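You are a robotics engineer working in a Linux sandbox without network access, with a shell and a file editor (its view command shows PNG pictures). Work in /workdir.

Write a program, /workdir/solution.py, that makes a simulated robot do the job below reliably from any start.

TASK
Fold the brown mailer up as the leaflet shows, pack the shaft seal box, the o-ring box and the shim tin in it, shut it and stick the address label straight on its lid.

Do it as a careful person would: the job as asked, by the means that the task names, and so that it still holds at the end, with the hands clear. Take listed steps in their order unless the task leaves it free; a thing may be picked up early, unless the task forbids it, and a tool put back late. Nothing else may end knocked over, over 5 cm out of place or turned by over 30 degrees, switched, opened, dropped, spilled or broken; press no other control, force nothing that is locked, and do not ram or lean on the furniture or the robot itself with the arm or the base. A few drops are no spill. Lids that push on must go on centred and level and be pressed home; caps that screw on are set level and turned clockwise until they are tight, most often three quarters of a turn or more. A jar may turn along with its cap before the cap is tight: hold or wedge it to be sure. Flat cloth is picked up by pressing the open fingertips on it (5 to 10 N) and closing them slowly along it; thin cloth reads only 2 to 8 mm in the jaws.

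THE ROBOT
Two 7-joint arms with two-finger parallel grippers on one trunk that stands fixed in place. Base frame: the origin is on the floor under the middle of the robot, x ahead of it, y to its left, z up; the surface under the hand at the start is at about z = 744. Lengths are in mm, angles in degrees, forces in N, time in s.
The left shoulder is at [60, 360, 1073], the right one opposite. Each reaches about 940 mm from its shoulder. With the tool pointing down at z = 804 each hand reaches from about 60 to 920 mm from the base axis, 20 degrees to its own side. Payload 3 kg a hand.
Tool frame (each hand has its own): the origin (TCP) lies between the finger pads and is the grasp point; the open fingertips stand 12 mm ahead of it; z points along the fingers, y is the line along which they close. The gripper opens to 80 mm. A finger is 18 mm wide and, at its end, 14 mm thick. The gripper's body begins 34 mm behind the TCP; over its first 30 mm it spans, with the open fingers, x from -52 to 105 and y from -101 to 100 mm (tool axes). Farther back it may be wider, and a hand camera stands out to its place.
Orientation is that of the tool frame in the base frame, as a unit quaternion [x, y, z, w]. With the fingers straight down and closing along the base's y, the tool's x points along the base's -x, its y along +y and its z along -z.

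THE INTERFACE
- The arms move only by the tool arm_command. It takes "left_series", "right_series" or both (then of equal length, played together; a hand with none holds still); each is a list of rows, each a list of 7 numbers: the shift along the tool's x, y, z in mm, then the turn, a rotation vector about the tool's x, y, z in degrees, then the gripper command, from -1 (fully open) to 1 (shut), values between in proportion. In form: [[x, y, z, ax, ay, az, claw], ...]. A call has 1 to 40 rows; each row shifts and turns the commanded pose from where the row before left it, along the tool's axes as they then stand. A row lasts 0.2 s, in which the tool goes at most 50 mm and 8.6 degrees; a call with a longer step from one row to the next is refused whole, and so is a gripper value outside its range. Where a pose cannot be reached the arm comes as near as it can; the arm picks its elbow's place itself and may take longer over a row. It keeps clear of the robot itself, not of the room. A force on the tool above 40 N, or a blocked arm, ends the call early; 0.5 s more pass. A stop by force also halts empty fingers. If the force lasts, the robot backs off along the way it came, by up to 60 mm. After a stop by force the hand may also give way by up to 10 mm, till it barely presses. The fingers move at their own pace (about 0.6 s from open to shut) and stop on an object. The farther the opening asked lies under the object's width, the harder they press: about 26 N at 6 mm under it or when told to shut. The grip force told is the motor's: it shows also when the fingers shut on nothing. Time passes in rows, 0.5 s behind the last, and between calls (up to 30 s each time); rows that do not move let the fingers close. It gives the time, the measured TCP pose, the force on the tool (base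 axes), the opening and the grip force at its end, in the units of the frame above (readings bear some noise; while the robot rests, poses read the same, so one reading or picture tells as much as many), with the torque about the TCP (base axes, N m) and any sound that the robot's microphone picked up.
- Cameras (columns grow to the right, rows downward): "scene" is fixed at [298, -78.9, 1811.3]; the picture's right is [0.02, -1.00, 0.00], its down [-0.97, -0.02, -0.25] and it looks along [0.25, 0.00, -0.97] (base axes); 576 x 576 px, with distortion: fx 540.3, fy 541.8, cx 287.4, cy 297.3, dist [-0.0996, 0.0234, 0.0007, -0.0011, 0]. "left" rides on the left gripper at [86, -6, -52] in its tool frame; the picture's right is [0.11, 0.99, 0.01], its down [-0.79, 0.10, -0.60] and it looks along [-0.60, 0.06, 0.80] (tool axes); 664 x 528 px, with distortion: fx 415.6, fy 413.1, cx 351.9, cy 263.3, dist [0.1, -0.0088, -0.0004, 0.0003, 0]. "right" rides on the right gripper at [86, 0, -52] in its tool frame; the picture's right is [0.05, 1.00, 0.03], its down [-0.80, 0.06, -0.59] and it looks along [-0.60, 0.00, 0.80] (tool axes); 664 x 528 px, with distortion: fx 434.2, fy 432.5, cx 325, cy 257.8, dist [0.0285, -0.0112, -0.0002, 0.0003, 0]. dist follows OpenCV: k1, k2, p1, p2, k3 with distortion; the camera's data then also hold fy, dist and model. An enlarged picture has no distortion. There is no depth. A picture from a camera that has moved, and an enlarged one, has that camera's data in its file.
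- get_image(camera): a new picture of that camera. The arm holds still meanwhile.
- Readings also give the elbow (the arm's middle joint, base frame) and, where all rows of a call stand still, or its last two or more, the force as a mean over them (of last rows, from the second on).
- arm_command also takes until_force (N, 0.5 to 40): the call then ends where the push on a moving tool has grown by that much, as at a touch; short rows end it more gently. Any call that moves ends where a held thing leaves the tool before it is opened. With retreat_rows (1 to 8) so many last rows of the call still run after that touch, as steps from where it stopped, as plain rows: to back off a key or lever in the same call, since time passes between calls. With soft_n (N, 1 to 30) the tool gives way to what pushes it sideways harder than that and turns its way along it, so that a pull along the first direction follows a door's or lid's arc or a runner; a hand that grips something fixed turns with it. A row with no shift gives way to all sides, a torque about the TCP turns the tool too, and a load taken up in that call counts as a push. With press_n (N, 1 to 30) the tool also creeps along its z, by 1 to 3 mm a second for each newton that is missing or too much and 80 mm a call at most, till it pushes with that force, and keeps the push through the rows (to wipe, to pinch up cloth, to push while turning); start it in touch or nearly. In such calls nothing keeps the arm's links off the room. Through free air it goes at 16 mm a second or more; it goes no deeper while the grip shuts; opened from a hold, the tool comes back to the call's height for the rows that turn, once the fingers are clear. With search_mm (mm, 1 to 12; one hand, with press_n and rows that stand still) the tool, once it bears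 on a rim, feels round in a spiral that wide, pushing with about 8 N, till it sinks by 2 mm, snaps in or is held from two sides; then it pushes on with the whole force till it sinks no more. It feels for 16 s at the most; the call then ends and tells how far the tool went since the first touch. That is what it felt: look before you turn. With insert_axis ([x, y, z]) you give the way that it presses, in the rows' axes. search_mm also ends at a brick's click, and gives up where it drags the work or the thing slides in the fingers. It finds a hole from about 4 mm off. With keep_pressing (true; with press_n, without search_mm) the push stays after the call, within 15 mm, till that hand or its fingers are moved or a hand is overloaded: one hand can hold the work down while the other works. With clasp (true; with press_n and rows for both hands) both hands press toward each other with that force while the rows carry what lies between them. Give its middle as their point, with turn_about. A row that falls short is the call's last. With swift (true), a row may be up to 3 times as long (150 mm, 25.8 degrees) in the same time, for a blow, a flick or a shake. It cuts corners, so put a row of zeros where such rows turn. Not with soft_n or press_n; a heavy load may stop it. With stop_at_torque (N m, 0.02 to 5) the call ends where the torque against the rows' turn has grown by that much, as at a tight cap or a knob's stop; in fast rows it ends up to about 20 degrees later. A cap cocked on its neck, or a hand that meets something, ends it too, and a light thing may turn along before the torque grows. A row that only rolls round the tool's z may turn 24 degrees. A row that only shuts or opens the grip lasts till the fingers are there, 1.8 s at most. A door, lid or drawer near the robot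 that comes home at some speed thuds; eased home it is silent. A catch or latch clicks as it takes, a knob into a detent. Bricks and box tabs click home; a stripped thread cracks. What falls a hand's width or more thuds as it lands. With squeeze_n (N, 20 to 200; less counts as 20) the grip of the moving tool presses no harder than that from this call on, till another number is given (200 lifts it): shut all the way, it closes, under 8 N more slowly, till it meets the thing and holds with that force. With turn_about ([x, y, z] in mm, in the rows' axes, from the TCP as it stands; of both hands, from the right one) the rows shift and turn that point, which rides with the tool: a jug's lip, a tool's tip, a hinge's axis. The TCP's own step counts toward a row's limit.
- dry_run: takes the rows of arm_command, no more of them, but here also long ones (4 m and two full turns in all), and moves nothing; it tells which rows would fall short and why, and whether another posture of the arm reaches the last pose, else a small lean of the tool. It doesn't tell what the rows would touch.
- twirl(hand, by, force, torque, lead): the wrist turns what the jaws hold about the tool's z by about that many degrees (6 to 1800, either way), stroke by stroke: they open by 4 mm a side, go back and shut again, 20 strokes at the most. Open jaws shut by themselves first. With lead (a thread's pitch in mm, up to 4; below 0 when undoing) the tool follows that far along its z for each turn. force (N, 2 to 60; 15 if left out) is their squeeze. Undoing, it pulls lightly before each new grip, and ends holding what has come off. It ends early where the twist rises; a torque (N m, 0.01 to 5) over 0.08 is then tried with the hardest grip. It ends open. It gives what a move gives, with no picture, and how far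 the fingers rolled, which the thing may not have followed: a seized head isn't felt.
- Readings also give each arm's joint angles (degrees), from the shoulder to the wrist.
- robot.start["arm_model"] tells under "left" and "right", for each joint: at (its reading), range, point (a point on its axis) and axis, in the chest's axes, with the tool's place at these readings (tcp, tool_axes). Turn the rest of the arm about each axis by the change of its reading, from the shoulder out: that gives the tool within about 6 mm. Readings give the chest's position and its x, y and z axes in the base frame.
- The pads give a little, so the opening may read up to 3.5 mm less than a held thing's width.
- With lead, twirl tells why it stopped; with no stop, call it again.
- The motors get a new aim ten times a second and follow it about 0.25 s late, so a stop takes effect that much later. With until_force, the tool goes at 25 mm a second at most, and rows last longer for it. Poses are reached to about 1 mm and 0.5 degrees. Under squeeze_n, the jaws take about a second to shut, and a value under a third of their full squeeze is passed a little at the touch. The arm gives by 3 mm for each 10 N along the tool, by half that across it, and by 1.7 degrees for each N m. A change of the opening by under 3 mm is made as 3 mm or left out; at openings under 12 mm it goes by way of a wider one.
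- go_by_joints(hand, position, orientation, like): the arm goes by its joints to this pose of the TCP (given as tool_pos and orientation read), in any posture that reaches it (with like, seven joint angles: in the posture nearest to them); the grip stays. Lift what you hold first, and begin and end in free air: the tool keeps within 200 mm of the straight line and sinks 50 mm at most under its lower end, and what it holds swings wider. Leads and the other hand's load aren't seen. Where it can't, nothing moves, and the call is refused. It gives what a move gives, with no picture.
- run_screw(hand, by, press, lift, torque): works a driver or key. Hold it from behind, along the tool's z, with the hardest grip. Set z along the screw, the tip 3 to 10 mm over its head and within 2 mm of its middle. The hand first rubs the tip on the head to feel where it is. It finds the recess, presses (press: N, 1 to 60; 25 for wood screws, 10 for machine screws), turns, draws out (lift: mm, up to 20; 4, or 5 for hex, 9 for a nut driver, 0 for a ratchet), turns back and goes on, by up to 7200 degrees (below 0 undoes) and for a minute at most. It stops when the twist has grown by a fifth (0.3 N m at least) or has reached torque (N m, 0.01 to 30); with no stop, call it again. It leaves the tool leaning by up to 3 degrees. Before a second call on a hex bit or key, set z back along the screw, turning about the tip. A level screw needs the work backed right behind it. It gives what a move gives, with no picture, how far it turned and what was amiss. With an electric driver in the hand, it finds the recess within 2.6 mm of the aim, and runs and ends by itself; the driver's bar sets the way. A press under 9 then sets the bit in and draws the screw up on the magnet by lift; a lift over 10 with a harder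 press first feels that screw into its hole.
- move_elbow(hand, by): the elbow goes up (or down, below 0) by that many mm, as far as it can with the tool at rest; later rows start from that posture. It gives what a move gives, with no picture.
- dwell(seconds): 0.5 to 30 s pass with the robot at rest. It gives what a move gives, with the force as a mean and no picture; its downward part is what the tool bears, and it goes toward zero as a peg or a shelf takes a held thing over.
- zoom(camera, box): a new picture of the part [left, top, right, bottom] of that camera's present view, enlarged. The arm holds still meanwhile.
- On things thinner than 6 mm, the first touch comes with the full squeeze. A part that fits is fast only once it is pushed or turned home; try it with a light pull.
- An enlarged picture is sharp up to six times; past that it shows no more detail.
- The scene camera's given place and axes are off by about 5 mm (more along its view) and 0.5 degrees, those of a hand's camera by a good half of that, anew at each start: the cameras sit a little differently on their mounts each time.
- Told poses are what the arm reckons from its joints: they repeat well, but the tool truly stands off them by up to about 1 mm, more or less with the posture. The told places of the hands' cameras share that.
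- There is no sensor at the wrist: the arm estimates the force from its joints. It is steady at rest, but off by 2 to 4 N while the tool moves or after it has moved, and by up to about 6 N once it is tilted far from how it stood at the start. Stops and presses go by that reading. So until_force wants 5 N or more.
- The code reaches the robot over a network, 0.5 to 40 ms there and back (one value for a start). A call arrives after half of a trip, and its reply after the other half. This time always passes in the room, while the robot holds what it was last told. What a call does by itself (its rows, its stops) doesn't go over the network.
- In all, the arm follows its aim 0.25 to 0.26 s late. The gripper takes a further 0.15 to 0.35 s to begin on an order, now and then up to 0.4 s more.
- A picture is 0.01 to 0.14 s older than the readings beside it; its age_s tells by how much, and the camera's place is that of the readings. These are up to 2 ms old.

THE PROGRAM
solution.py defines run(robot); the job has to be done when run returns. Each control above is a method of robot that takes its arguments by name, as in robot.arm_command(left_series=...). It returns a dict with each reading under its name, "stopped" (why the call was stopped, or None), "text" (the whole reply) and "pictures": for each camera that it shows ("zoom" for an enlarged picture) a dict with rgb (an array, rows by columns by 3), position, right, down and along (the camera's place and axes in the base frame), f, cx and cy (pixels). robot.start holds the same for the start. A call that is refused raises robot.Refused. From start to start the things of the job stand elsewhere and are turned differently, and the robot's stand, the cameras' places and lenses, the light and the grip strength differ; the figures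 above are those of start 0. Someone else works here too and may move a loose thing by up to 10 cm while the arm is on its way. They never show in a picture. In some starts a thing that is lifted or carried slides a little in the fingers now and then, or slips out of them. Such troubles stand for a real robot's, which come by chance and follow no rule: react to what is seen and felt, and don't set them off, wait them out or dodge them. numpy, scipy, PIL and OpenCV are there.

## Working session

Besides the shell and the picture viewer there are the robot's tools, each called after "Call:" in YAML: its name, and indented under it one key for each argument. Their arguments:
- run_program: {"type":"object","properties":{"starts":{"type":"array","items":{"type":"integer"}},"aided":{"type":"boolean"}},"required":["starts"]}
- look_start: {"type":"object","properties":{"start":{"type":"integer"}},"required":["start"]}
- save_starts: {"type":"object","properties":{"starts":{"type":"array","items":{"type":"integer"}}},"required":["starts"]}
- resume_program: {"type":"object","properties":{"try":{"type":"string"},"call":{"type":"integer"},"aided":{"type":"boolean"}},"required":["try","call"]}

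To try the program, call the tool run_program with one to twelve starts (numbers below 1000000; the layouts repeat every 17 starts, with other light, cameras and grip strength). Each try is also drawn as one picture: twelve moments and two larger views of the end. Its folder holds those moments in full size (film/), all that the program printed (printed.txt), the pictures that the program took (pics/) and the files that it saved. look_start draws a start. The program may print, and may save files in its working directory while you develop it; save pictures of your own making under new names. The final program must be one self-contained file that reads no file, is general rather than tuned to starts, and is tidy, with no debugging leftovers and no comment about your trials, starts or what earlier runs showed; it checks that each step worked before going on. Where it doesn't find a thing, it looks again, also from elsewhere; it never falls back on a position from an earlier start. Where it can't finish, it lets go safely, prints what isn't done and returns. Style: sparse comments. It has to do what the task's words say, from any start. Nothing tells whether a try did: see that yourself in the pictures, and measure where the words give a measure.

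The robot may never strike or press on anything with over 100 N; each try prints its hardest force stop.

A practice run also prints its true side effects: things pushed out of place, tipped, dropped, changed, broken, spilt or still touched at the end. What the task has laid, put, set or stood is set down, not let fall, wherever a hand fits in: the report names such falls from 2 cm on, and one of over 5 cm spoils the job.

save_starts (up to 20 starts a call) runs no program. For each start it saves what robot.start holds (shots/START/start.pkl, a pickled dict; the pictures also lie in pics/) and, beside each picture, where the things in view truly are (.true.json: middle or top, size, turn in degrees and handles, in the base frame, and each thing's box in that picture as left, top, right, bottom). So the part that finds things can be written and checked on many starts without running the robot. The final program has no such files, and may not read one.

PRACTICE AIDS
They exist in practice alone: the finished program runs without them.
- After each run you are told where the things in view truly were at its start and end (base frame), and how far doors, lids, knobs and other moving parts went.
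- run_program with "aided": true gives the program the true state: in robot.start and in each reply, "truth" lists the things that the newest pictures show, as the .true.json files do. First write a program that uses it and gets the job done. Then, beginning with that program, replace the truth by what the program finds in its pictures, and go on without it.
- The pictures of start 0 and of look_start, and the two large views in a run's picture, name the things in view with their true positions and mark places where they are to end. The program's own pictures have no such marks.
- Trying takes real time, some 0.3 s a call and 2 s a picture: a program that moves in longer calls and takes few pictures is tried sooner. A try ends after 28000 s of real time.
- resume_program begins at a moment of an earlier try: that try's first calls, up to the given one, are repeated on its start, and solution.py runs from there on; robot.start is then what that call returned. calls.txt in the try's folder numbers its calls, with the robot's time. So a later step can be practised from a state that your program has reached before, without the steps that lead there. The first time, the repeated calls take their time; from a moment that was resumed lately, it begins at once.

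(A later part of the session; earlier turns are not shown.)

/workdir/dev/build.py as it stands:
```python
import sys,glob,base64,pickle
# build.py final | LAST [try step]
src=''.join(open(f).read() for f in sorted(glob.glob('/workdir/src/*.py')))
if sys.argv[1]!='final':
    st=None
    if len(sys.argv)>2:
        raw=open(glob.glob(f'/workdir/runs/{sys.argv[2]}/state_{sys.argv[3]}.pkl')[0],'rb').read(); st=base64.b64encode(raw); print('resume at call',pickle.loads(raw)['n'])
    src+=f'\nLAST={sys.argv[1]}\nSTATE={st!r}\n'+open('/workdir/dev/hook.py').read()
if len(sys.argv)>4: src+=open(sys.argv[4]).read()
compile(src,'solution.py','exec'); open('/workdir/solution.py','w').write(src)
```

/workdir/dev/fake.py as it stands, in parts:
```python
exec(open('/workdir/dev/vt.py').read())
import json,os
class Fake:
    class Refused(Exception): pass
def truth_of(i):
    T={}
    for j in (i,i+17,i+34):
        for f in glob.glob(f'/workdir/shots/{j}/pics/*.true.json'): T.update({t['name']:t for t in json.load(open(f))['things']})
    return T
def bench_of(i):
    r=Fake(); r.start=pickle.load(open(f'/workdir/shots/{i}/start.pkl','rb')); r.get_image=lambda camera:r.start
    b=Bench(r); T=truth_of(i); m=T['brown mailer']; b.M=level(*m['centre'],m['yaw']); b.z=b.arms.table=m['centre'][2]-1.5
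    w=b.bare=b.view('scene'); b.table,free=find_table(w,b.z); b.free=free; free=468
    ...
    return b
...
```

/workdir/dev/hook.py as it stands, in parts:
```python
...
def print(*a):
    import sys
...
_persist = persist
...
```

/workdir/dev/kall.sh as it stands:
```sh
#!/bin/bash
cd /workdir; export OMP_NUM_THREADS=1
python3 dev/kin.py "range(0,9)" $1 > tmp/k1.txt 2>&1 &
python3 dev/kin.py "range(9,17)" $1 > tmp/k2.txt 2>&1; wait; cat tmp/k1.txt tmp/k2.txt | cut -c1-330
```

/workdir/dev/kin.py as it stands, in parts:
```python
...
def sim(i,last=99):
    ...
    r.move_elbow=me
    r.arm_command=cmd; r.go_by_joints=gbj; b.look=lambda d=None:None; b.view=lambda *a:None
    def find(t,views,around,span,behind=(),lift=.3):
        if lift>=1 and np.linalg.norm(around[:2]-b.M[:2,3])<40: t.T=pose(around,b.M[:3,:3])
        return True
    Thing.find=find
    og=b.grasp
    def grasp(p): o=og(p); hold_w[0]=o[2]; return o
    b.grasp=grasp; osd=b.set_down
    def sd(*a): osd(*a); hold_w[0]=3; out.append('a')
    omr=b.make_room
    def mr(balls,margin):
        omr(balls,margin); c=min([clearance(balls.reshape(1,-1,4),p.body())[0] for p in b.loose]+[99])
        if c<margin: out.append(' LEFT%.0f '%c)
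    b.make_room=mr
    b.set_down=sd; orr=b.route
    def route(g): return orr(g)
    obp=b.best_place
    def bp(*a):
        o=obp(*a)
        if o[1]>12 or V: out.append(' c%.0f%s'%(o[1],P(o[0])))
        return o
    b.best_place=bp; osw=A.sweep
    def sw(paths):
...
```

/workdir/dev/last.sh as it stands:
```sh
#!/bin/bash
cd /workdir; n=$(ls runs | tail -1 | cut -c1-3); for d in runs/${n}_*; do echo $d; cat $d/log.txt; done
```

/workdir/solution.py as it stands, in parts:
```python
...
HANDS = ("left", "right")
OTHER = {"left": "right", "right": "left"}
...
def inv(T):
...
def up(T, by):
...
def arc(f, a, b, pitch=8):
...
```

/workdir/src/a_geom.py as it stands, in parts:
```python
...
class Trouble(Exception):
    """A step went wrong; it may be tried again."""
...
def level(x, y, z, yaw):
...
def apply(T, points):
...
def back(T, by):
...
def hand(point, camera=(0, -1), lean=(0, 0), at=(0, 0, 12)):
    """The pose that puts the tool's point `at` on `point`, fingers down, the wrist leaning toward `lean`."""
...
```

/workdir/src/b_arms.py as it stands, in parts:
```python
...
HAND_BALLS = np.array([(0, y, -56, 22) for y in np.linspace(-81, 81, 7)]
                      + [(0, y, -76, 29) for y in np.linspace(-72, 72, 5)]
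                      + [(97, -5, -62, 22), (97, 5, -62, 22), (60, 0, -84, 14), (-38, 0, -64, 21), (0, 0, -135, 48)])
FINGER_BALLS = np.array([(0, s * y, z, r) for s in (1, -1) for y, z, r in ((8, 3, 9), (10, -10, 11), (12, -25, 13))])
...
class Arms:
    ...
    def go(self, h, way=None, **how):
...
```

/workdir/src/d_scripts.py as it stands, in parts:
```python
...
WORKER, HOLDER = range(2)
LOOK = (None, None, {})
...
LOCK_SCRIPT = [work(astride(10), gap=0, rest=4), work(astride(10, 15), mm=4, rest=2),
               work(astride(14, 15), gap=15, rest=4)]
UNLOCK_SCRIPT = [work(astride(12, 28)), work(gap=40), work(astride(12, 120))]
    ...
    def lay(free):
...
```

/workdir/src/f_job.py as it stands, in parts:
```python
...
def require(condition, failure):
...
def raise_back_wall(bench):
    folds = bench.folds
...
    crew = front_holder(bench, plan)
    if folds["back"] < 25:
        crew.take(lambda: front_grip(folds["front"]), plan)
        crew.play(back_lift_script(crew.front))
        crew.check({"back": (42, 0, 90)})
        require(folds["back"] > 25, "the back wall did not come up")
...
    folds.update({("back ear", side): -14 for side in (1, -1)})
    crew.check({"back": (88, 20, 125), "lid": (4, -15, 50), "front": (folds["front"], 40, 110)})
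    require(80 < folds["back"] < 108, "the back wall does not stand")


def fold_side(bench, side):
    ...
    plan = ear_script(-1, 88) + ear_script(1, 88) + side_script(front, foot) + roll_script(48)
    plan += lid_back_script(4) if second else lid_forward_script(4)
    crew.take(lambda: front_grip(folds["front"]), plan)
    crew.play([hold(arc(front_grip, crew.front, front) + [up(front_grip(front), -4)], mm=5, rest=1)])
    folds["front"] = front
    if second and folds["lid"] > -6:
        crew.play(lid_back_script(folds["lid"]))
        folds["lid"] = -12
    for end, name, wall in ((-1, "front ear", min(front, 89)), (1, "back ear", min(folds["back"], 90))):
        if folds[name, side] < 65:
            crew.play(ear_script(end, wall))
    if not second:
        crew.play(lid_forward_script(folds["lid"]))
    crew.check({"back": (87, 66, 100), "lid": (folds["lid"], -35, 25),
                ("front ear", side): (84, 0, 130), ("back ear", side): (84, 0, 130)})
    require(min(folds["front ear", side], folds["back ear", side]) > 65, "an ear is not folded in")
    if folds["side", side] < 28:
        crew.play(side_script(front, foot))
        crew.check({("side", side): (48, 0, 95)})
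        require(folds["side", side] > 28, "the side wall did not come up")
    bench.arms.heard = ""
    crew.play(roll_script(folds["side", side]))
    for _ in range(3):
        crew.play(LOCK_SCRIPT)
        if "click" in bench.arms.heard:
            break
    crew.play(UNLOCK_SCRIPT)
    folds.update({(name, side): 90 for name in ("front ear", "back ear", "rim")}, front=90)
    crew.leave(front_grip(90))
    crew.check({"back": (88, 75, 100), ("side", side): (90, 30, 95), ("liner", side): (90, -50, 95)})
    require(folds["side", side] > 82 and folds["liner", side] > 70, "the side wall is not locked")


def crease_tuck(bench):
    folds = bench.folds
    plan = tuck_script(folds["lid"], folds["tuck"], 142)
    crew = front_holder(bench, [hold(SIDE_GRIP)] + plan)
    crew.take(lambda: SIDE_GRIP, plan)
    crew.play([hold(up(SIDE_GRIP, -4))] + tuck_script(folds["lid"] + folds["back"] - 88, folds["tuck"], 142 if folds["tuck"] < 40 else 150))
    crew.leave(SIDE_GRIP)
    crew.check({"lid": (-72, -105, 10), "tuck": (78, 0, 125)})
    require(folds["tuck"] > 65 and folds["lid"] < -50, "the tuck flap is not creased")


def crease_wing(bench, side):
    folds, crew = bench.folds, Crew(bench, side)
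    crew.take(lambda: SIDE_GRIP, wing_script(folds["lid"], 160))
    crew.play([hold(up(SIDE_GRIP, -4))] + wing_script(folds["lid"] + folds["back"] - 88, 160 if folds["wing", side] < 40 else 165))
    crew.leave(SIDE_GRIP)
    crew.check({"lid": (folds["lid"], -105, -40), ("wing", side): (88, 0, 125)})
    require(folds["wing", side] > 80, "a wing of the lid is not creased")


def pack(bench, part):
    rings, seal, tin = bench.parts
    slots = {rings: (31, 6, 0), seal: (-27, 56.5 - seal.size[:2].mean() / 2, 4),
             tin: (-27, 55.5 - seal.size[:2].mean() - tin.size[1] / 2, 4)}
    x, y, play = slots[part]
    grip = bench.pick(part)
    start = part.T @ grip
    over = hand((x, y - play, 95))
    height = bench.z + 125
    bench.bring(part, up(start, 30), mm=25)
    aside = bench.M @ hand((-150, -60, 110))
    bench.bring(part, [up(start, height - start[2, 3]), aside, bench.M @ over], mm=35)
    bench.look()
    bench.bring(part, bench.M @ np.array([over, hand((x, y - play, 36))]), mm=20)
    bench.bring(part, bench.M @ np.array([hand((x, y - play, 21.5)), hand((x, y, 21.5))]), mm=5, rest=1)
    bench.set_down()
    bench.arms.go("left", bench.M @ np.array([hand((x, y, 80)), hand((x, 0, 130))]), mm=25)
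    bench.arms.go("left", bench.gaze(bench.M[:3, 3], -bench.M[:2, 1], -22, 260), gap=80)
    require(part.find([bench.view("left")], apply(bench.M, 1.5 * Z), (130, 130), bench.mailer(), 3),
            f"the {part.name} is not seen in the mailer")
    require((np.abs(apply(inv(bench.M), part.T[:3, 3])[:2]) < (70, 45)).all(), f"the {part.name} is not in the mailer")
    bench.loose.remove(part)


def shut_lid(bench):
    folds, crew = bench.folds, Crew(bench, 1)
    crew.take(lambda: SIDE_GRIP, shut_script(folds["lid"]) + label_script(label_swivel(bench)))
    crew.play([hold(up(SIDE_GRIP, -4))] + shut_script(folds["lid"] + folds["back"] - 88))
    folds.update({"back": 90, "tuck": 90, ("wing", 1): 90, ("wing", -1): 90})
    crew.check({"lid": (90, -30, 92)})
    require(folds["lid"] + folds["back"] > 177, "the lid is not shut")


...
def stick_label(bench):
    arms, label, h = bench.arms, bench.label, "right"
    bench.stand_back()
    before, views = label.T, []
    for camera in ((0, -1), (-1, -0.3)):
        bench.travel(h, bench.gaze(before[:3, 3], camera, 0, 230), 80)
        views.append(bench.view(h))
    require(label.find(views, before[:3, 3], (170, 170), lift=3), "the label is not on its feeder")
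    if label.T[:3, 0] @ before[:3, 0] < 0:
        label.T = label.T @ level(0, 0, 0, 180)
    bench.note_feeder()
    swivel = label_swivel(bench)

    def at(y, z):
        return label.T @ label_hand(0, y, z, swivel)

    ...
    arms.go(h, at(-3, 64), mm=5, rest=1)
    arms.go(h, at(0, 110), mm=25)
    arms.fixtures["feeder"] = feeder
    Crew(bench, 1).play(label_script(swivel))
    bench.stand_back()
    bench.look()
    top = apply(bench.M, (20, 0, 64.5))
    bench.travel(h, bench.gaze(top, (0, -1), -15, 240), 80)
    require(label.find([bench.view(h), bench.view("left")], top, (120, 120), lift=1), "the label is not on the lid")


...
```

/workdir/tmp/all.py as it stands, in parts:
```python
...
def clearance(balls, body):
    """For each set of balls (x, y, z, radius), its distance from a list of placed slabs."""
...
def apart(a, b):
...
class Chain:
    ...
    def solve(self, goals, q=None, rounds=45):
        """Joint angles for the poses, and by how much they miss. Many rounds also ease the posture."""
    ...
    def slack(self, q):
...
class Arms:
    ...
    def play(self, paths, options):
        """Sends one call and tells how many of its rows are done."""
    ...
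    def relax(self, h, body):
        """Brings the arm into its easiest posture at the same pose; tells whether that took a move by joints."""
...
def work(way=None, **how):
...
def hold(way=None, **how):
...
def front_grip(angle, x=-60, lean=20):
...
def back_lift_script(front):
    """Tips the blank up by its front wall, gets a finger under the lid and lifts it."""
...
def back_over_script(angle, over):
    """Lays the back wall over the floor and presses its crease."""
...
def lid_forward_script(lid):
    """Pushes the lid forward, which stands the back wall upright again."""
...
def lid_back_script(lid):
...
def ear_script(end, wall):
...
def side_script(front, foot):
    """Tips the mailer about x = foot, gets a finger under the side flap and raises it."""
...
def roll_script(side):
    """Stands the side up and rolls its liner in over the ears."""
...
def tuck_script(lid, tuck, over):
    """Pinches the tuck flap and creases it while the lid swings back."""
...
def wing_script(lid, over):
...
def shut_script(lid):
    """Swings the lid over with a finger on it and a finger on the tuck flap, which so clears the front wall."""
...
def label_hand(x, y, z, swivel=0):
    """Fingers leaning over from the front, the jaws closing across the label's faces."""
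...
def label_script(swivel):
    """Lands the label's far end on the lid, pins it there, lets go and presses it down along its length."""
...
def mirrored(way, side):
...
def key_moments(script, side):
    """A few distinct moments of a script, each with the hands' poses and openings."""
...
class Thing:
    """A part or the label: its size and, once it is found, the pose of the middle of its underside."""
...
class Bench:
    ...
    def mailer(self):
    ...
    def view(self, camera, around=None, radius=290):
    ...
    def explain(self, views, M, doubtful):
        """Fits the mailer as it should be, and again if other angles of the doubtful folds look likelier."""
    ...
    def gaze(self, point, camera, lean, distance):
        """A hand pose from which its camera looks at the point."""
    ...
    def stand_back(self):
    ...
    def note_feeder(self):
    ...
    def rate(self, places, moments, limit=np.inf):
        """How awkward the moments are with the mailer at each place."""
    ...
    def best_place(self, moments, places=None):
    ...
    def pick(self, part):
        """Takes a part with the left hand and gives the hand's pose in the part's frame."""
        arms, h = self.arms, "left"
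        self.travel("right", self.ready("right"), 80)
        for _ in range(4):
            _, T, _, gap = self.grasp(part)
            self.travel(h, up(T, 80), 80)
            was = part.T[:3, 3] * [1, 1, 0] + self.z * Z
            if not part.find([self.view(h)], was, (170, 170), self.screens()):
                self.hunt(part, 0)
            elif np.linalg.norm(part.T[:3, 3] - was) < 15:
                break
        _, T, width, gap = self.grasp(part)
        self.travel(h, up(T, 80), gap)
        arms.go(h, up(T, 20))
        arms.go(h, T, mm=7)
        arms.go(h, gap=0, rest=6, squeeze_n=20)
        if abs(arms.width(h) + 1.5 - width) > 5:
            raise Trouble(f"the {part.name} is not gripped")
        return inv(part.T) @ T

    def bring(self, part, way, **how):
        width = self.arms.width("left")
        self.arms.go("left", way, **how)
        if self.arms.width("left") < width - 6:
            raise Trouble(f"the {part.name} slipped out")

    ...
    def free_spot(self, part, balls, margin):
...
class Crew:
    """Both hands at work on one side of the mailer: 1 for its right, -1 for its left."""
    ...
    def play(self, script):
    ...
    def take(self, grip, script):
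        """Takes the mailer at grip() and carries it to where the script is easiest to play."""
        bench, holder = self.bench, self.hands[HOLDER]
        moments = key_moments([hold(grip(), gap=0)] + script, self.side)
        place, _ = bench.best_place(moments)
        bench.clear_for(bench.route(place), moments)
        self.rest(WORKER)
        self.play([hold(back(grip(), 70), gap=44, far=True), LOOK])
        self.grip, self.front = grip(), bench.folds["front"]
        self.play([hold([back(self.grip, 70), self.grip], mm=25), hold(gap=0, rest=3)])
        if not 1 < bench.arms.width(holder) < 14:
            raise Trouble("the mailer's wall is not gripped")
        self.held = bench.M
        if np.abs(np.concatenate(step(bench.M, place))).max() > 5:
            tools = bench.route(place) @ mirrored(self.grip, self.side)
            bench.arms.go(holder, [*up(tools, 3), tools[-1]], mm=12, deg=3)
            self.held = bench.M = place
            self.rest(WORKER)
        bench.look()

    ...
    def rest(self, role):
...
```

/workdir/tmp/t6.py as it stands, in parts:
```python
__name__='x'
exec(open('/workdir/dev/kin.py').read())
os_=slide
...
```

```bash
cd /workdir && dev/ed <<'EOF'
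@@@
SIDE_GRIP = hand((-89.7, -33, 40), lean=(0, -20))
===
SIDE_GRIP = hand((-89.7, -33, 40), lean=(0, -20))
UPRIGHT_GRIP = hand((-89.7, -20, 40), (0, 1))
@@@
    def travel(self, h, goal, gap=None, mm=45):
===
    def travel(self, h, goal, gap=None, mm=45, tries=3):
@@@
            if not arms.relax(h, body):
                raise
            self.travel(h, goal, gap, mm)
===
            if tries == 1 or not arms.relax(h, body):
                raise
            self.travel(h, goal, gap, mm, tries - 1)
@@@
    def look(self, doubtful=()):
...
        fits = [self.explain(views, self.M, dict(doubtful))]
===
    def look(self):
        """Brings the mailer's pose and folds up to date."""
        views = [self.view(camera, apply(self.M, (0, 60, 0))) for camera in self.mounts]
        fits = [self.explain(views, self.M, self.doubtful)]
@@@
{**loose, **dict(doubtful)}
===
{**loose, **self.doubtful}
@@@
        self.M = M
        self.folds.update(folds)
===
        self.M, self.doubtful = M, {}
        self.folds.update(folds)
@@@
        self.parts = [Thing(
===
        self.doubtful = {}  # the ranges of folds that may be far from where they were last seen
        self.parts = [Thing(
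@@@
        self.loose = list(self.parts)
===
        self.loose, self.carried = list(self.parts), None
@@@
        return inv(part.T) @ T

    def bring(self, part, way, **how):
        width = self.arms.width("left")
        self.arms.go("left", way, **how)
        if self.arms.width("left") < width - 6:
            raise Trouble(f"the {part.name} slipped out")

    def set_down(self):
        self.arms.go("left", gap=self.arms.width("left") + 9, rest=3, squeeze_n=200)
===
        self.carried, part.grip = part, inv(part.T) @ T

    def bring(self, way, **how):
        part, width = self.carried, self.arms.width("left")
        self.arms.go("left", way, **how)
        if self.arms.width("left") < width - 6:
            self.release()
            raise Trouble(f"the {part.name} slipped out")

    def release(self):
        self.arms.go("left", gap=self.arms.width("left") + 9, rest=3, squeeze_n=200)
        self.carried = None

    def set_down(self, goal):
        part = self.carried
        start, end = self.arms.aim["left"], goal @ part.grip
        swept = np.c_[np.linspace(start[:2, 3], end[:2, 3], 20), np.tile([self.z + 60, 45], (20, 1))]
        height = max(start[2, 3], end[2, 3] + (30 if clearance(swept[None], self.mailer())[0] > 0 else 90))
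        self.bring([up(T, height - T[2, 3]) for T in (start, end)] + [up(end, 10)], mm=25)
        self.bring(up(end, 0.5), mm=4)
        self.release()
        part.T = goal
        self.arms.go("left", up(end, 70), mm=25)
@@@
        """Takes a part with the left hand and gives the hand's pose in the part's frame."""
===
@@@
            grip = self.pick(part)
...
            self.arms.go("left", up(way[1], 70), mm=25)
===
            self.pick(part)
            self.set_down(self.free_spot(part, balls[0], margin))
@@@
        self.T = None

    def outline
===
        self.T = self.grip = None

    def outline
@@@
    def leave(self, grip):
        self.play([hold(grip), hold(gap=40, rest=3), hold(back(grip, 65), mm=20, free=True)])

===
@@@
    def check(self, expected):
...
        self.bench.look({name: angles[1:] for name, angles in expected.items()})
===
    @contextmanager
    def folding(self, expected):
        """Afterwards, stands back and measures the folds; `expected` gives each one's usual angle and its range."""
        try:
            yield
        finally:
            self.bench.doubtful.update({name: angles[1:] for name, angles in expected.items() if angles[1:]})
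        self.bench.folds.update({name: angles[0] for name, angles in expected.items()})
        for role in (WORKER, HOLDER)[:1 if self.held is not None else 2]:
            self.rest(role)
        self.bench.look()
@@@
from contextlib import suppress
===
from contextlib import contextmanager, suppress
@@@
def front_script(over):
===
def leave(grip):
    return [hold(grip), hold(gap=40, rest=3), hold(back(grip, 65), mm=20, free=True)]


def front_script(over):
@@@
    crew.play(script)
    crew.check({"front": (75, 0, 110)})
===
    with crew.folding({"front": (75, 0, 110)}):
        crew.play(script)
@@@
def front_holder(bench, script):
...
def pack(bench, part):
===
def easier_crew(bench, grip, script):
    costs = {side: bench.best_place(key_moments([hold(grip)] + script, side))[1]
             + bench.rate(bench.M[None], key_moments([hold([back(grip, 70), grip])], side))[0] for side in (1, -1)}
    return Crew(bench, min(costs, key=costs.get))


def raise_back_wall(bench):
    folds = bench.folds
    plan = back_lift_script(folds["front"]) + back_over_script(42, 156)
    crew = easier_crew(bench, front_grip(folds["front"]), plan)
    if folds["back"] < 25:
        crew.take(lambda: front_grip(folds["front"]), plan)
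        with crew.folding({"back": (40, 0, 90)}):
            crew.play(back_lift_script(crew.front))
        require(folds["back"] > 25, "the back wall did not come up")
    with crew.folding({"back": (88, 20, 125), "lid": (4, -15, 50), "front": (folds["front"], 40, 110),
                       ("back ear", 1): (-14,), ("back ear", -1): (-14,)}):
        crew.play(back_over_script(min(folds["back"], 80), 156 if folds["back"] < 65 else 159))
    require(80 < folds["back"] < 108, "the back wall does not stand")


def fold_side(bench, side):
    folds, crew = bench.folds, Crew(bench, side)
    second = folds["side", -side] > 80
    foot, front = (-94, 90) if second else (-226, 87)
    plan = ear_script(-1, 88) + ear_script(1, 88) + side_script(front, foot) + roll_script(48)
    crew.take(lambda: front_grip(folds["front"]), plan + (lid_back_script(4) if second else lid_forward_script(4)))
    crew.play([hold(arc(front_grip, crew.front, front) + [up(front_grip(front), -4)], mm=5, rest=1)])
    folds["front"] = front
    with crew.folding({"back": (87, 66, 100), "lid": (-12 if second else folds["lid"], -35, 25),
                       ("front ear", side): (84, 0, 130), ("back ear", side): (84, -16, 130)}):
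        if second and folds["lid"] > -6:
            crew.play(lid_back_script(folds["lid"]))
            folds["lid"] = -12
        for end, name, wall in ((-1, "front ear", min(front, 89)), (1, "back ear", min(folds["back"], 90))):
            if folds[name, side] < 65:
                crew.play(ear_script(end, wall))
        if not second:
            crew.play(lid_forward_script(folds["lid"]))
    require(min(folds["front ear", side], folds["back ear", side]) > 65, "an ear is not folded in")
    if folds["side", side] < 28:
        with crew.folding({("side", side): (48, 0, 95)}):
            crew.play(side_script(front, foot))
        require(folds["side", side] > 28, "the side wall did not come up")
    square = {name: (90,) for name in ("front", ("front ear", side), ("back ear", side), ("rim", side))}
    with crew.folding({"back": (88, 75, 100), ("side", side): (90, 30, 95), ("liner", side): (90, -50, 95), **square}):
        bench.arms.heard = ""
        crew.play(roll_script(folds["side", side]))
        for _ in range(3):
            if "click" not in bench.arms.heard:
                crew.play(LOCK_SCRIPT)
        crew.play(UNLOCK_SCRIPT + leave(front_grip(90)))
    require(folds["side", side] > 82 and folds["liner", side] > 70, "the side wall is not locked")


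def lid_angle(folds):
    return folds["lid"] + folds["back"] - 88


def crease_tuck(bench):
    folds = bench.folds

    def script():
        return tuck_script(lid_angle(folds), folds["tuck"], 142 if folds["tuck"] < 40 else 150)

    crew = easier_crew(bench, SIDE_GRIP, script())
    crew.take(lambda: SIDE_GRIP, script())
    with crew.folding({"lid": (-72, -105, 10), "tuck": (78, 0, 125)}):
        crew.play([hold(up(SIDE_GRIP, -4))] + script() + leave(SIDE_GRIP))
    require(folds["tuck"] > 65 and folds["lid"] < -50, "the tuck flap is not creased")


def crease_wing(bench, side):
    folds, crew = bench.folds, Crew(bench, side)

    def script():
        return wing_script(lid_angle(folds), 160 if folds["wing", side] < 40 else 165)

    crew.take(lambda: UPRIGHT_GRIP, [hold([SIDE_GRIP, UPRIGHT_GRIP])] * (side > 0) + script())
    with crew.folding({"lid": (folds["lid"], -105, -40), ("wing", side): (88, 0, 125)}):
        crew.play([hold(up(UPRIGHT_GRIP, -4))] + script() + leave(UPRIGHT_GRIP))
    require(folds["wing", side] > 80, "a wing of the lid is not creased")


def pack(bench, part):
@@@
    grip = bench.pick(part)
    start = part.T @ grip
===
    bench.pick(part)
    start = part.T @ part.grip
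@@@
    bench.set_down()
    bench.arms.go("left", bench.M
===
    bench.release()
    bench.arms.go("left", bench.M
@@@
    crew.take(lambda: SIDE_GRIP, shut_script(folds["lid"])
...
def plan(bench):
===
    crew.take(lambda: SIDE_GRIP, shut_script(lid_angle(folds)), key_moments(label_script(swivel), side))
    with crew.folding({"lid": (90, -70, 92), "back": (90,), "tuck": (90,), ("wing", 1): (90,), ("wing", -1): (90,)}):
        crew.play([hold(up(SIDE_GRIP, -4))] + shut_script(lid_angle(folds)))
    require(folds["lid"] + folds["back"] > 177, "the lid is not shut")


def label_reach(bench):
    """Which side's hand fetches the label, and how far it turns about its closing line to reach the feeder."""
    swivels, options = np.arange(0, 56, 5), []
    for side, h in ((1, "right"), (-1, "left")):
        chain, cost = bench.arms.chain[h], swivels / 10 - side
        for y, z, away in ((-28, 7, 0), (-28, 7, 50), (0, 100, 0)):
            tools = mirrored([back(label_hand(0, y, z, swivel), away) for swivel in swivels], side)
            q, miss = chain.solve(bench.label.T @ tools)
            balls = chain.balls(q, 46)
            room = np.minimum(clearance(balls, [bench.arms.fixtures["stand"]]), apart(balls, bench.arms.chain[OTHER[h]].shoulder))
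            cost += (18 - chain.slack(q)).clip(0) + (45 - q[:, 3]).clip(0) + miss + (25 - room).clip(0)
        options.append((cost.min(), side, swivels[cost.argmin()]))
    return min(options)[1:]


def peel_label(bench):
    arms, label = bench.arms, bench.label
    bench.stand_back()
    before, views = label.T, []
    for camera in ((0, -1), (-1, -0.5)):
        bench.travel("right", bench.gaze(before[:3, 3], camera, 0, 230), 80)
        views.append(bench.view("right"))
    require(label.find(views, before[:3, 3], (170, 170), lift=3), "the label is not on its feeder")
    if label.T[:3, 0] @ before[:3, 0] < 0:
        label.T = label.T @ level(0, 0, 0, 180)
    bench.note_feeder()
    label.grip = side, swivel = label_reach(bench)
    h = HANDS[::-side][WORKER]

    def at(y, z):
        return label.T @ mirrored(label_hand(0, y, z, swivel), side)[0]

    if h == "left":
        bench.travel("right", hand((330, -720, 1070), (-0.34, -0.94)))
    bench.travel(h, up(back(at(-28, 7), 50), 10), 46)
    del arms.fixtures["label"]
    feeder = arms.fixtures.pop("feeder")
    try:
        arms.go(h, [back(at(-28, 7), 40), at(-28, 7)], mm=12)
        for gap, y, z in ((12, -28, 7), (12, -23, 14), (0, -23, 14)):
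            arms.go(h, at(y, z), gap=gap, mm=4, rest=3)
        arms.go(h, at(-3, 64), mm=5, rest=1)
        bench.carried = label
        arms.go(h, at(0, 110), mm=25)
    finally:
        arms.fixtures["feeder"] = feeder


def stick_label(bench):
    label = bench.label
    if bench.carried is not label:
        peel_label(bench)
    side, swivel = label.grip
    Crew(bench, side).play(label_script(swivel))
    bench.carried = None
    bench.stand_back()
    bench.look()
    top = apply(bench.M, (20, 0, 64.5))
    bench.travel("right", bench.gaze(top, (0, -1), -15, 240), 80)
    require(label.find([bench.view(h) for h in HANDS[::-1]], top, (120, 120), lift=1), "the label is not on the lid")


def let_go(bench, keep=None):
    arms = bench.arms
    if bench.carried in bench.parts:
        bench.set_down(bench.carried.T)
    if keep is None or bench.carried is not keep:
        for h in HANDS:
            if arms.gap[h] == 0 and arms.width(h) > 1:
                arms.go(h, gap=arms.width(h) + 20, rest=3, squeeze_n=200)
        bench.stand_back()


def plan(bench):
@@@
def shut_lid(bench):
    folds, crew = bench.folds, Crew(bench, 1)
===
def shut_lid(bench):
    folds, crew = bench.folds, Crew(bench, 1)
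    side, swivel = label_reach(bench)
@@@
    def take(self, grip, script):
        """Takes the mailer at grip() and carries it to where the script is easiest to play."""
===
    def take(self, grip, script, later=()):
        """Takes the mailer at grip() and carries it to where the script and some later moments are easiest."""
@@@
[hold(grip(), gap=0)] + script, self.side)
===
[hold(grip(), gap=0)] + script, self.side) + list(later)
@@@
    script = [hold(back(pin, 150), gap=0, far=True), work(up(lay(71), 60), gap=0, far=True), LOOK,
===
    script = [work(up(lay(71), 60), gap=0, far=True), hold(back(pin, 150), gap=0, far=True), LOOK,
@@@
                let_go(bench)
                if bench.table
===
                let_go(bench, bench.label)
                if bench.table
@@@
        except Trouble as trouble:
            print(f"Trying
===
        except (Trouble, ValueError, bench.robot.Refused) as trouble:
            print(f"Trying
@@@
for name, *_ in steps))
    let_go(bench)
===
for name, *_ in steps))
    with suppress(Stuck):
        persist(bench, "let go", let_go)
@@@
def _(old, b, doubtful=()):
    n0, v0, M0, f0 = R.n, len(VIEWS), b.M, dict(b.folds); b.shares = []
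    try: old(b, doubtful)
===
def _(old, b):
    n0, v0, M0, f0, doubtful = R.n, len(VIEWS), b.M, dict(b.folds), dict(b.doubtful); b.shares = []
    try: old(b)
@@@
def persist(bench, name, *a):
    i = 
===
def persist(bench, name, *a):
    if name == 'let go': return _persist(bench, name, *a)
    i = 
EOF
sed -i 's/bench.bring(part, /bench.bring(/' src/f_job.py
python3 - <<'EOF'
s=open('/workdir/dev/kin.py').read()
s=s.replace("osd=b.set_down","osd=b.release").replace("b.set_down=sd;","b.release=sd;")
open('/workdir/dev/kin.py','w').write(s)
EOF
timeout 560 dev/kall.sh
```

```text
Traceback (most recent call last):
  File "/workdir/dev/kin.py", line 83, in <module>
    for i in eval(sys.argv[1]): sim(i,int(sys.argv[2]) if len(sys.argv)>2 else 99)
                                ~~~^^^^^^^^^^^^^^^^^^^^^^^^^^^^^^^^^^^^^^^^^^^^^^^
  File "/workdir/dev/kin.py", line 76, in sim
    try: act(b,*d)
         ~~~^^^^^^
  File "/workdir/tmp/all.py", line 1635, in shut_lid
    side, swivel = label_reach(bench)
                   ~~~~~~~~~~~^^^^^^^
  File "/workdir/tmp/all.py", line 1651, in label_reach
    room = np.minimum(clearance(balls, [bench.arms.fixtures["stand"]]), apart(balls, bench.arms.chain[OTHER[h]].shoulder))
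                                                                                     ^^^^^^^^^^^^^^^^^^^^^^^^^^^^^^^^^^^
AttributeError: 'Chain' object has no attribute 'shoulder'
Traceback (most recent call last):
  File "/workdir/dev/kin.py", line 83, in <module>
    for i in eval(sys.argv[1]): sim(i,int(sys.argv[2]) if len(sys.argv)>2 else 99)
                                ~~~^^^^^^^^^^^^^^^^^^^^^^^^^^^^^^^^^^^^^^^^^^^^^^^
  File "/workdir/dev/kin.py", line 76, in sim
    try: act(b,*d)
         ~~~^^^^^^
  File "/workdir/tmp/all.py", line 1635, in shut_lid
    side, swivel = label_reach(bench)
                   ~~~~~~~~~~~^^^^^^^
  File "/workdir/tmp/all.py", line 1651, in label_reach
    room = np.minimum(clearance(balls, [bench.arms.fixtures["stand"]]), apart(balls, bench.arms.chain[OTHER[h]].shoulder))
                                                                                     ^^^^^^^^^^^^^^^^^^^^^^^^^^^^^^^^^^^
AttributeError: 'Chain' object has no attribute 'shoulder'
```

```bash
cd /workdir && dev/ed <<'EOF'
@@@
.as_matrix())

    def forward(self, q):
===
.as_matrix())
        self.shoulder = self.balls(self.EASY[None], 0)[:, len(HAND_BALLS) + len(FINGER_BALLS):][:, :3]

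    def forward(self, q):
EOF
export OMP_NUM_THREADS=1; python3 dev/kin.py "[14]" && python3 dev/build.py 12 && (dev/kall.sh > tmp/kall.txt 2>&1 &) 
```

```text
14 t650 e21 JJ.1a.2a.3.4a.5.6.7.8a.9a.10a.11.12
```

Call:
run_program:
  starts: [14]
  aided: true

```text
start 14: the program ran to its end; ended at 772 s after 464 calls; force stops 18, the hardest at 57 N; side effects: none; picture: runs/076_start14/film.png
truly, at the start (base frame, mm): brown mailer middle [509.0, -57.0, 746.0], turned -81.0 degrees; shaft seal box middle [648.0, 323.0, 754.0], turned 12.0 degrees; brown mailer inside top [512.0, -56.0, 747.0], turned -81.0 degrees; o-ring box middle [796.0, 110.0, 752.0], turned 170.0 degrees; shim tin middle [636.0, 228.0, 753.0], turned 161.0 degrees; address label middle [618.0, -300.0, 819.0], turned -106.0 degrees; label feeder middle [656.0, -311.0, 782.0], turned -106.0 degrees; brown mailer right inner wall middle [539.0, -249.0, 746.0], turned to 0.0 degrees (shut 90.0, open 0.0); brown mailer right wall top middle [533.0, -215.0, 746.0], turned to 0.0 degrees (shut 90.0, open 0.0); brown mailer right outer wall middle [528.0, -180.0, 746.0], turned to -0.0 degrees (shut 90.0, open 0.0); brown mailer right back ear middle [615.0, -158.0, 746.0], turned to 0.0 degrees (shut 90.0, open 0.0); brown mailer right front ear middle [439.0, -186.0, 746.0], turned to -0.0 degrees (shut 90.0, open 0.0); brown mailer right lid wing middle [703.0, -133.0, 746.0], turned to 0.0 degrees (shut 90.0, open 0.0); brown mailer back wall middle [598.0, -43.0, 746.0], turned to -0.0 degrees (shut 90.0, open 0.0); brown mailer left inner wall middle [478.0, 135.0, 746.0], turned to 0.0 degrees (shut 90.0, open 0.0); brown mailer front wall middle [419.0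, -71.0, 746.0], turned to 0.0 degrees (shut 90.0, open 0.0)
truly, at the end (base frame, mm): brown mailer middle [566.0, 130.0, 746.0], turned -90.0 degrees; shaft seal box middle [781.0, 580.0, 760.0], turned 9.0 degrees; brown mailer inside top [570.0, 130.0, 747.0], turned -90.0 degrees; o-ring box middle [782.0, 420.0, 752.0], turned 170.0 degrees; shim tin middle [659.0, 581.0, 755.0], turned 163.0 degrees; address label middle [618.0, -300.0, 819.0], turned -106.0 degrees; brown mailer left lid wing middle [629.0, 235.0, 867.0], turned to 0.6 degrees (shut 90.0, open 0.0); brown mailer right lid wing middle [629.0, 25.0, 867.0], turned to 0.5 degrees (shut 90.0, open 0.0); brown mailer right wall top middle [566.0, -4.0, 798.0], turned to 46.4 degrees (shut 90.0, open 0.0); brown mailer left inner wall middle [565.0, 272.0, 785.0], turned to 87.0 degrees (shut 90.0, open 0.0); brown mailer right inner wall middle [566.0, 26.0, 810.0], turned to 65.7 degrees (shut 90.0, open 0.0); brown mailer tuck flap middle [625.0, 130.0, 951.0], turned to 13.7 degrees (shut 90.0, open 0.0); brown mailer left wall top middle [565.0, 288.0, 759.0], turned to 30.8 degrees (shut 90.0, open 0.0); label feeder middle [656.0, -311.0, 782.0], turned -106.0 degrees; brown mailer left front ear middle [524.0, 222.0, 782.0], turned to 85.1 degrees (shut 90.0, open 0.0); brown mailer right outer wall middle [566.0, 16.0, 770.0], turned to 50.0 degrees (shut 90.0, open 0.0)
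truly, parts that move: brown mailer right inner wall turns from 90 (shut) to 0 (open) degrees: 0 at the start, -0.1 to 111.6 on the way, 65.7 at the end; brown mailer right wall top turns from 90 (shut) to 0 (open) degrees: 0 at the start, -0.2 to 97.5 on the way, 46.4 at the end; brown mailer right outer wall turns from 90 (shut) to 0 (open) degrees: -0 at the start, -0.2 to 90.4 on the way, 50 at the end; brown mailer right back ear turns from 90 (shut) to 0 (open) degrees: 0 at the start, -38.9 to 149.6 on the way, 84.2 at the end; brown mailer right front ear turns from 90 (shut) to 0 (open) degrees: -0 at the start, -0 to 152.6 on the way, 89 at the end; brown mailer right lid wing turns from 90 (shut) to 0 (open) degrees: 0 at the start, 0 to 0.6 on the way, 0.5 at the end; brown mailer back wall turns from 90 (shut) to 0 (open) degrees: -0 at the start, -0 to 150.9 on the way, 87 at the end; brown mailer left inner wall turns from 90 (shut) to 0 (open) degrees: 0 at the start, 0 to 149 on the way, 87 at the end
```

```bash
cd /workdir && dev/last.sh; cat tmp/kall.txt
```

```text
runs/076_start14
[0] #0 t0 
[1] #28 t51 (373,-73,-11) z744.3
  #28 route (509,-57,-81) -> (484,-46,-91)
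  #35 aside o-ring box (796,110,170) -> (780,420,170)
  #51 look 0.94 moved(1,7,1)
  #81 look 0.96 F75
[2] #84 t140 
  #84 route (490,-48,-90) -> (500,40,-90)
  #107 STOP row 17 (right hand): the arm was blocked (hand on something outside)
  #107 !! an arm is blocked play
  #109 look 0.04,0.07,0.10,0.78,0.55,0.95 moved(17,-26,17) B33
  #133 look 0.95 F73 B90 L6/5
[3] #136 t234 
  #136 route (473,23,-73) -> (560,160,-75)
  #143 aside shim tin (635,228,0) -> (780,320,0)
  #177 look 0.86 B90/90 L7/5 feR84/85 beR84
  #188 look 0.84 sR48
  #201 STOP row 3 (right hand): 57 N 
  #216 look 0.83 B83 T1/10! sR89/90 rR90/70! iR90/107!
[4] #219 t386 
  #227 aside shaft seal box (648,323,12) -> (780,580,12)
  #234 look 0.80 L12/4! T1/10! rR90/70! iR90/107!
  #239 look 0.77 B80/86! L14/4! rR90/70! iR90/107!
  #262 look 0.90 B82/82 L-9/-10 rR90/64! feL84/85 beL84
  #272 look 0.97 rR90/65! sL47
  #285 STOP row 3 (left hand): 47 N 
  #301 look 0.76,0.82 moved(10,-1,3) B83 feR90/83! beR90/83! sR91/52! rR90/51! iR90/61! sL51 rL90/43! iL14/65!
  #304 !! the side wall is not locked
  #306 look 0.80 feR90/83! sR91/52! rR90/51! iR90/61! beL90/85! rL89/43! iL14/65!
  #309 route (563,150,-73) -> (560,160,-90)
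  #316 aside shim tin (780,318,0) -> (660,580,0)
  #322 look 0.86 feR90/83! beR90/83! sR91/51! rR90/51! iR90/61! feL90/85!
  #326 STOP row 4 (right hand): 40 N 
  #330 look 0.91 moved(24,-0,0) beR90/83! sR91/51! rR90/45! iR90/66! feL90/85! iL15/65!
  #335 look 0.95,0.95 B83/82 L-11 beR90/83! sR93/51! rR90/45! iR90/66! feL92/87! beL73/85! iL15/65!
  #363 look 0.73,0.75,0.73,0.81,0.18,0.29 B85 feR102/86! rR90/45! feL102/85! sL95 rL90/47! iL26/64!
  #367 !! the side wall is not locked
  #369 look 0.79 feR102/86! rR90/45! feL102/85! rL90/47! iL26/64!
  #372 route (560,136,-90) -> (560,136,-90)
  #374 look 0.74,0.78,0.84,0.77,0.83 feR78/86! beR102/83! feL102/85!
  #379 STOP row 4 (right hand): 45 N 
  #381 STOP row 1 (right hand): 51 N 
  #382 look 0.83 moved(-3,7,0) feR78/86! beR102/83! feL102/85! beL102/85! sL128/22!
  #386 STOP row 1 (right hand): 41 N 
  #387 STOP row 10 (right hand): 43 N 
  #388 STOP row 11 (right hand): 41 N 
  #389 STOP row 10 (right hand): 41 N 
  #389 !! an arm is blocked play
  #392 look 0.87 moved(-1,-4,-0) feR78/86! feL102/85! sL128/22! rL98/46! iL26/64!
  #395 route (564,140,-90) -> (564,140,-90)
  #397 look 0.84 feR78/86! beR102/83! feL102/85! beL102/85!
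  #401 STOP row 4 (right hand): 44 N 
  #403 STOP row 1 (right hand): 52 N 
  #404 STOP row 8 (right hand): 47 N 
  #405 STOP row 8 (right hand): 44 N 
  #406 STOP row 9 (right hand): 47 N 
  #406 !! an arm is blocked take play
  #409 look 0.88 ERR[-1.5 -0.6  0.2] t0 feR78/89! feL102/85! rL98/46! iL26/64!
  #412 route (564,141,-89) -> (564,141,-89)
  #414 look 0.83 feR78/89! beR102/83! feL102/85! beL101/85!
  #418 STOP row 4 (right hand): 57 N 
  #420 look 0.82 moved(11,1,0) feR78/89! beR102/83! feL102/85! beL101/85! sL128/22!
  #429 look 0.32,0.78 ERR[-0.9 -2.9  0.2] t0 moved(0,2,-0) B93/90 L-2/2! feR78/89! beR102/86! feL96/85! beL100/85! sL128/17!
  #437 STOP row 6 (left hand): 41 N 
  #438 STOP row 10 (left hand): 42 N 
  #439 STOP row 9 (left hand): 41 N 
  #459 look 0.79,0.78 ERR[-1.9 -0.5 -0.3] t0 moved(2,-0,-1) B89 feR78/89! beR102/84! feL90/85! beL90/85! sL94 rL90/31! iL50/87!
  #462 !! the side wall is not locked
NOT DONE
end #464 t772 cpu 55 real 1960
0 t654 e19 JJ.1J
    miss8 lT (-114,-82,162) cam(-10,0) z(1,3) q(-48,-5,99,149,-32,16,-3).2aaa.3.4.5.6.7.8a.9a.10a.11.12
1 t673 e24 JJ.1 c13(389,13,-85)aaa.2.3J.4.5.6.7.8a.9a.10a.11.12
2 t655 e28 JJ.1.2.3a.4aa.5.6.7.8a.9a.10a.11.12
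    miss143 rT (58,13,181) cam(7,6) z(-7,5) q(34,33,25,137,27,-33,-83)
3 t726 e32 JJ.1aaJ
    miss7 rT (55,-109,108) cam(10,0) z(0,4) q(-32,-5,100,155,-47,29,37).2 c16(410,100,-90).3a.4a.5.6.7.8a.9a.10a.11.12J
    miss205 lT (-264,-91,322) cam(-8,-4) z(3,2) q(-44,7,34,109,-161,-33,83)
4 t679 e27 JJ.1 c16(368,-7,-100) c16(368,-13,-80).2a
    miss6 rT (84,-89,200) cam(9,1) z(-3,2) q(-102,34,124,174,-61,13,-21).3a
    miss6 lT (-135,-70,217) cam(-9,0) z(3,0) q(-119,63,114,174,-55,47,-25).4aa.5.6.7.8a.9a.10a.11.12J
    miss191 lT (-264,-91,322) cam(-8,-4) z(3,2) q(-42,8,32,111,-161,-33,82)
5 t695 e18 JJ.1aaaJ.2a.3a.4a.5.6.7.8a.9a.10a.11.12J
    miss25 r (204,-94,181) cam(9,1) z(-3,3) q(-34,-5,82,154,-60,4,33)
6 t653 e25 JJ.1.2a.3a.4a.5J.6.7.8a.9a.10a.11.12
7 t684 e18 JJ.1aa.2.3a.4a.5.6.7.8a.9a.10a.11.12J
    miss197 lT (-264,-91,322) cam(-8,-4) z(3,2) q(-43,8,33,110,-161,-33,83)
8 t674 e22 JJ.1 c18(413,98,-73)aaJ.2 c13(440,130,-75).3a.4a.5.6.7.8a.9a.10a.11.12
9 t652 e19 JJ.1a.2a.3a
    miss4 lT (-160,-136,111) cam(-9,1) z(3,2) q(-89,47,84,174,-113,25,4).4.5.6.7.8a.9a.10a.11.12
10 t650 e17 JJ.1.2aa.3.4a.5.6.7.8a.9a.10a.11.12
11 t676 e16 JJ.1.2aa LEFT12 .3a.4a.5.6.7.8a.9a.10a.11.12
12 t654 e24 JJ.1aa.2.3.4a.5J
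    miss13 lT (-90,-61,117) cam(0,-9) z(0,3) q(-101,-8,132,162,-7,-6,23).6.7.8a.9a.10a.11J.12J
    miss32 rT (234,-43,228) cam(9,1) z(-4,2) q(52,-10,-18,165,-24,0,-18)
13 t666 e11 JJ.1aa.2.3.4aaJ.5.6.7.8a.9a.10a.11.12
14 t650 e21 JJ.1a.2a.3.4a.5.6.7.8a.9a.10a.11.12
15 t646 e20 JJ.1.2.3a.4a.5.6.7.8a.9a
    miss518 l (-150,-60,122) cam(0,-10) z(0,0) q(-113,86,90,161,-88,86,-209).10a
    miss898 lT (-241,-11,316) cam(-9,-4) z(3,0) q(-135,99,102,167,-91,68,-209).11.12
    miss13 r (204,-94,181) cam(9,1) z(-3,3) q(-49,6,96,151,-79,14,47)
16 t640 e13 JJ.1a.2 c46(470,130,-75).3.4a.5.6.7.8a.9a.10a.11.12
```

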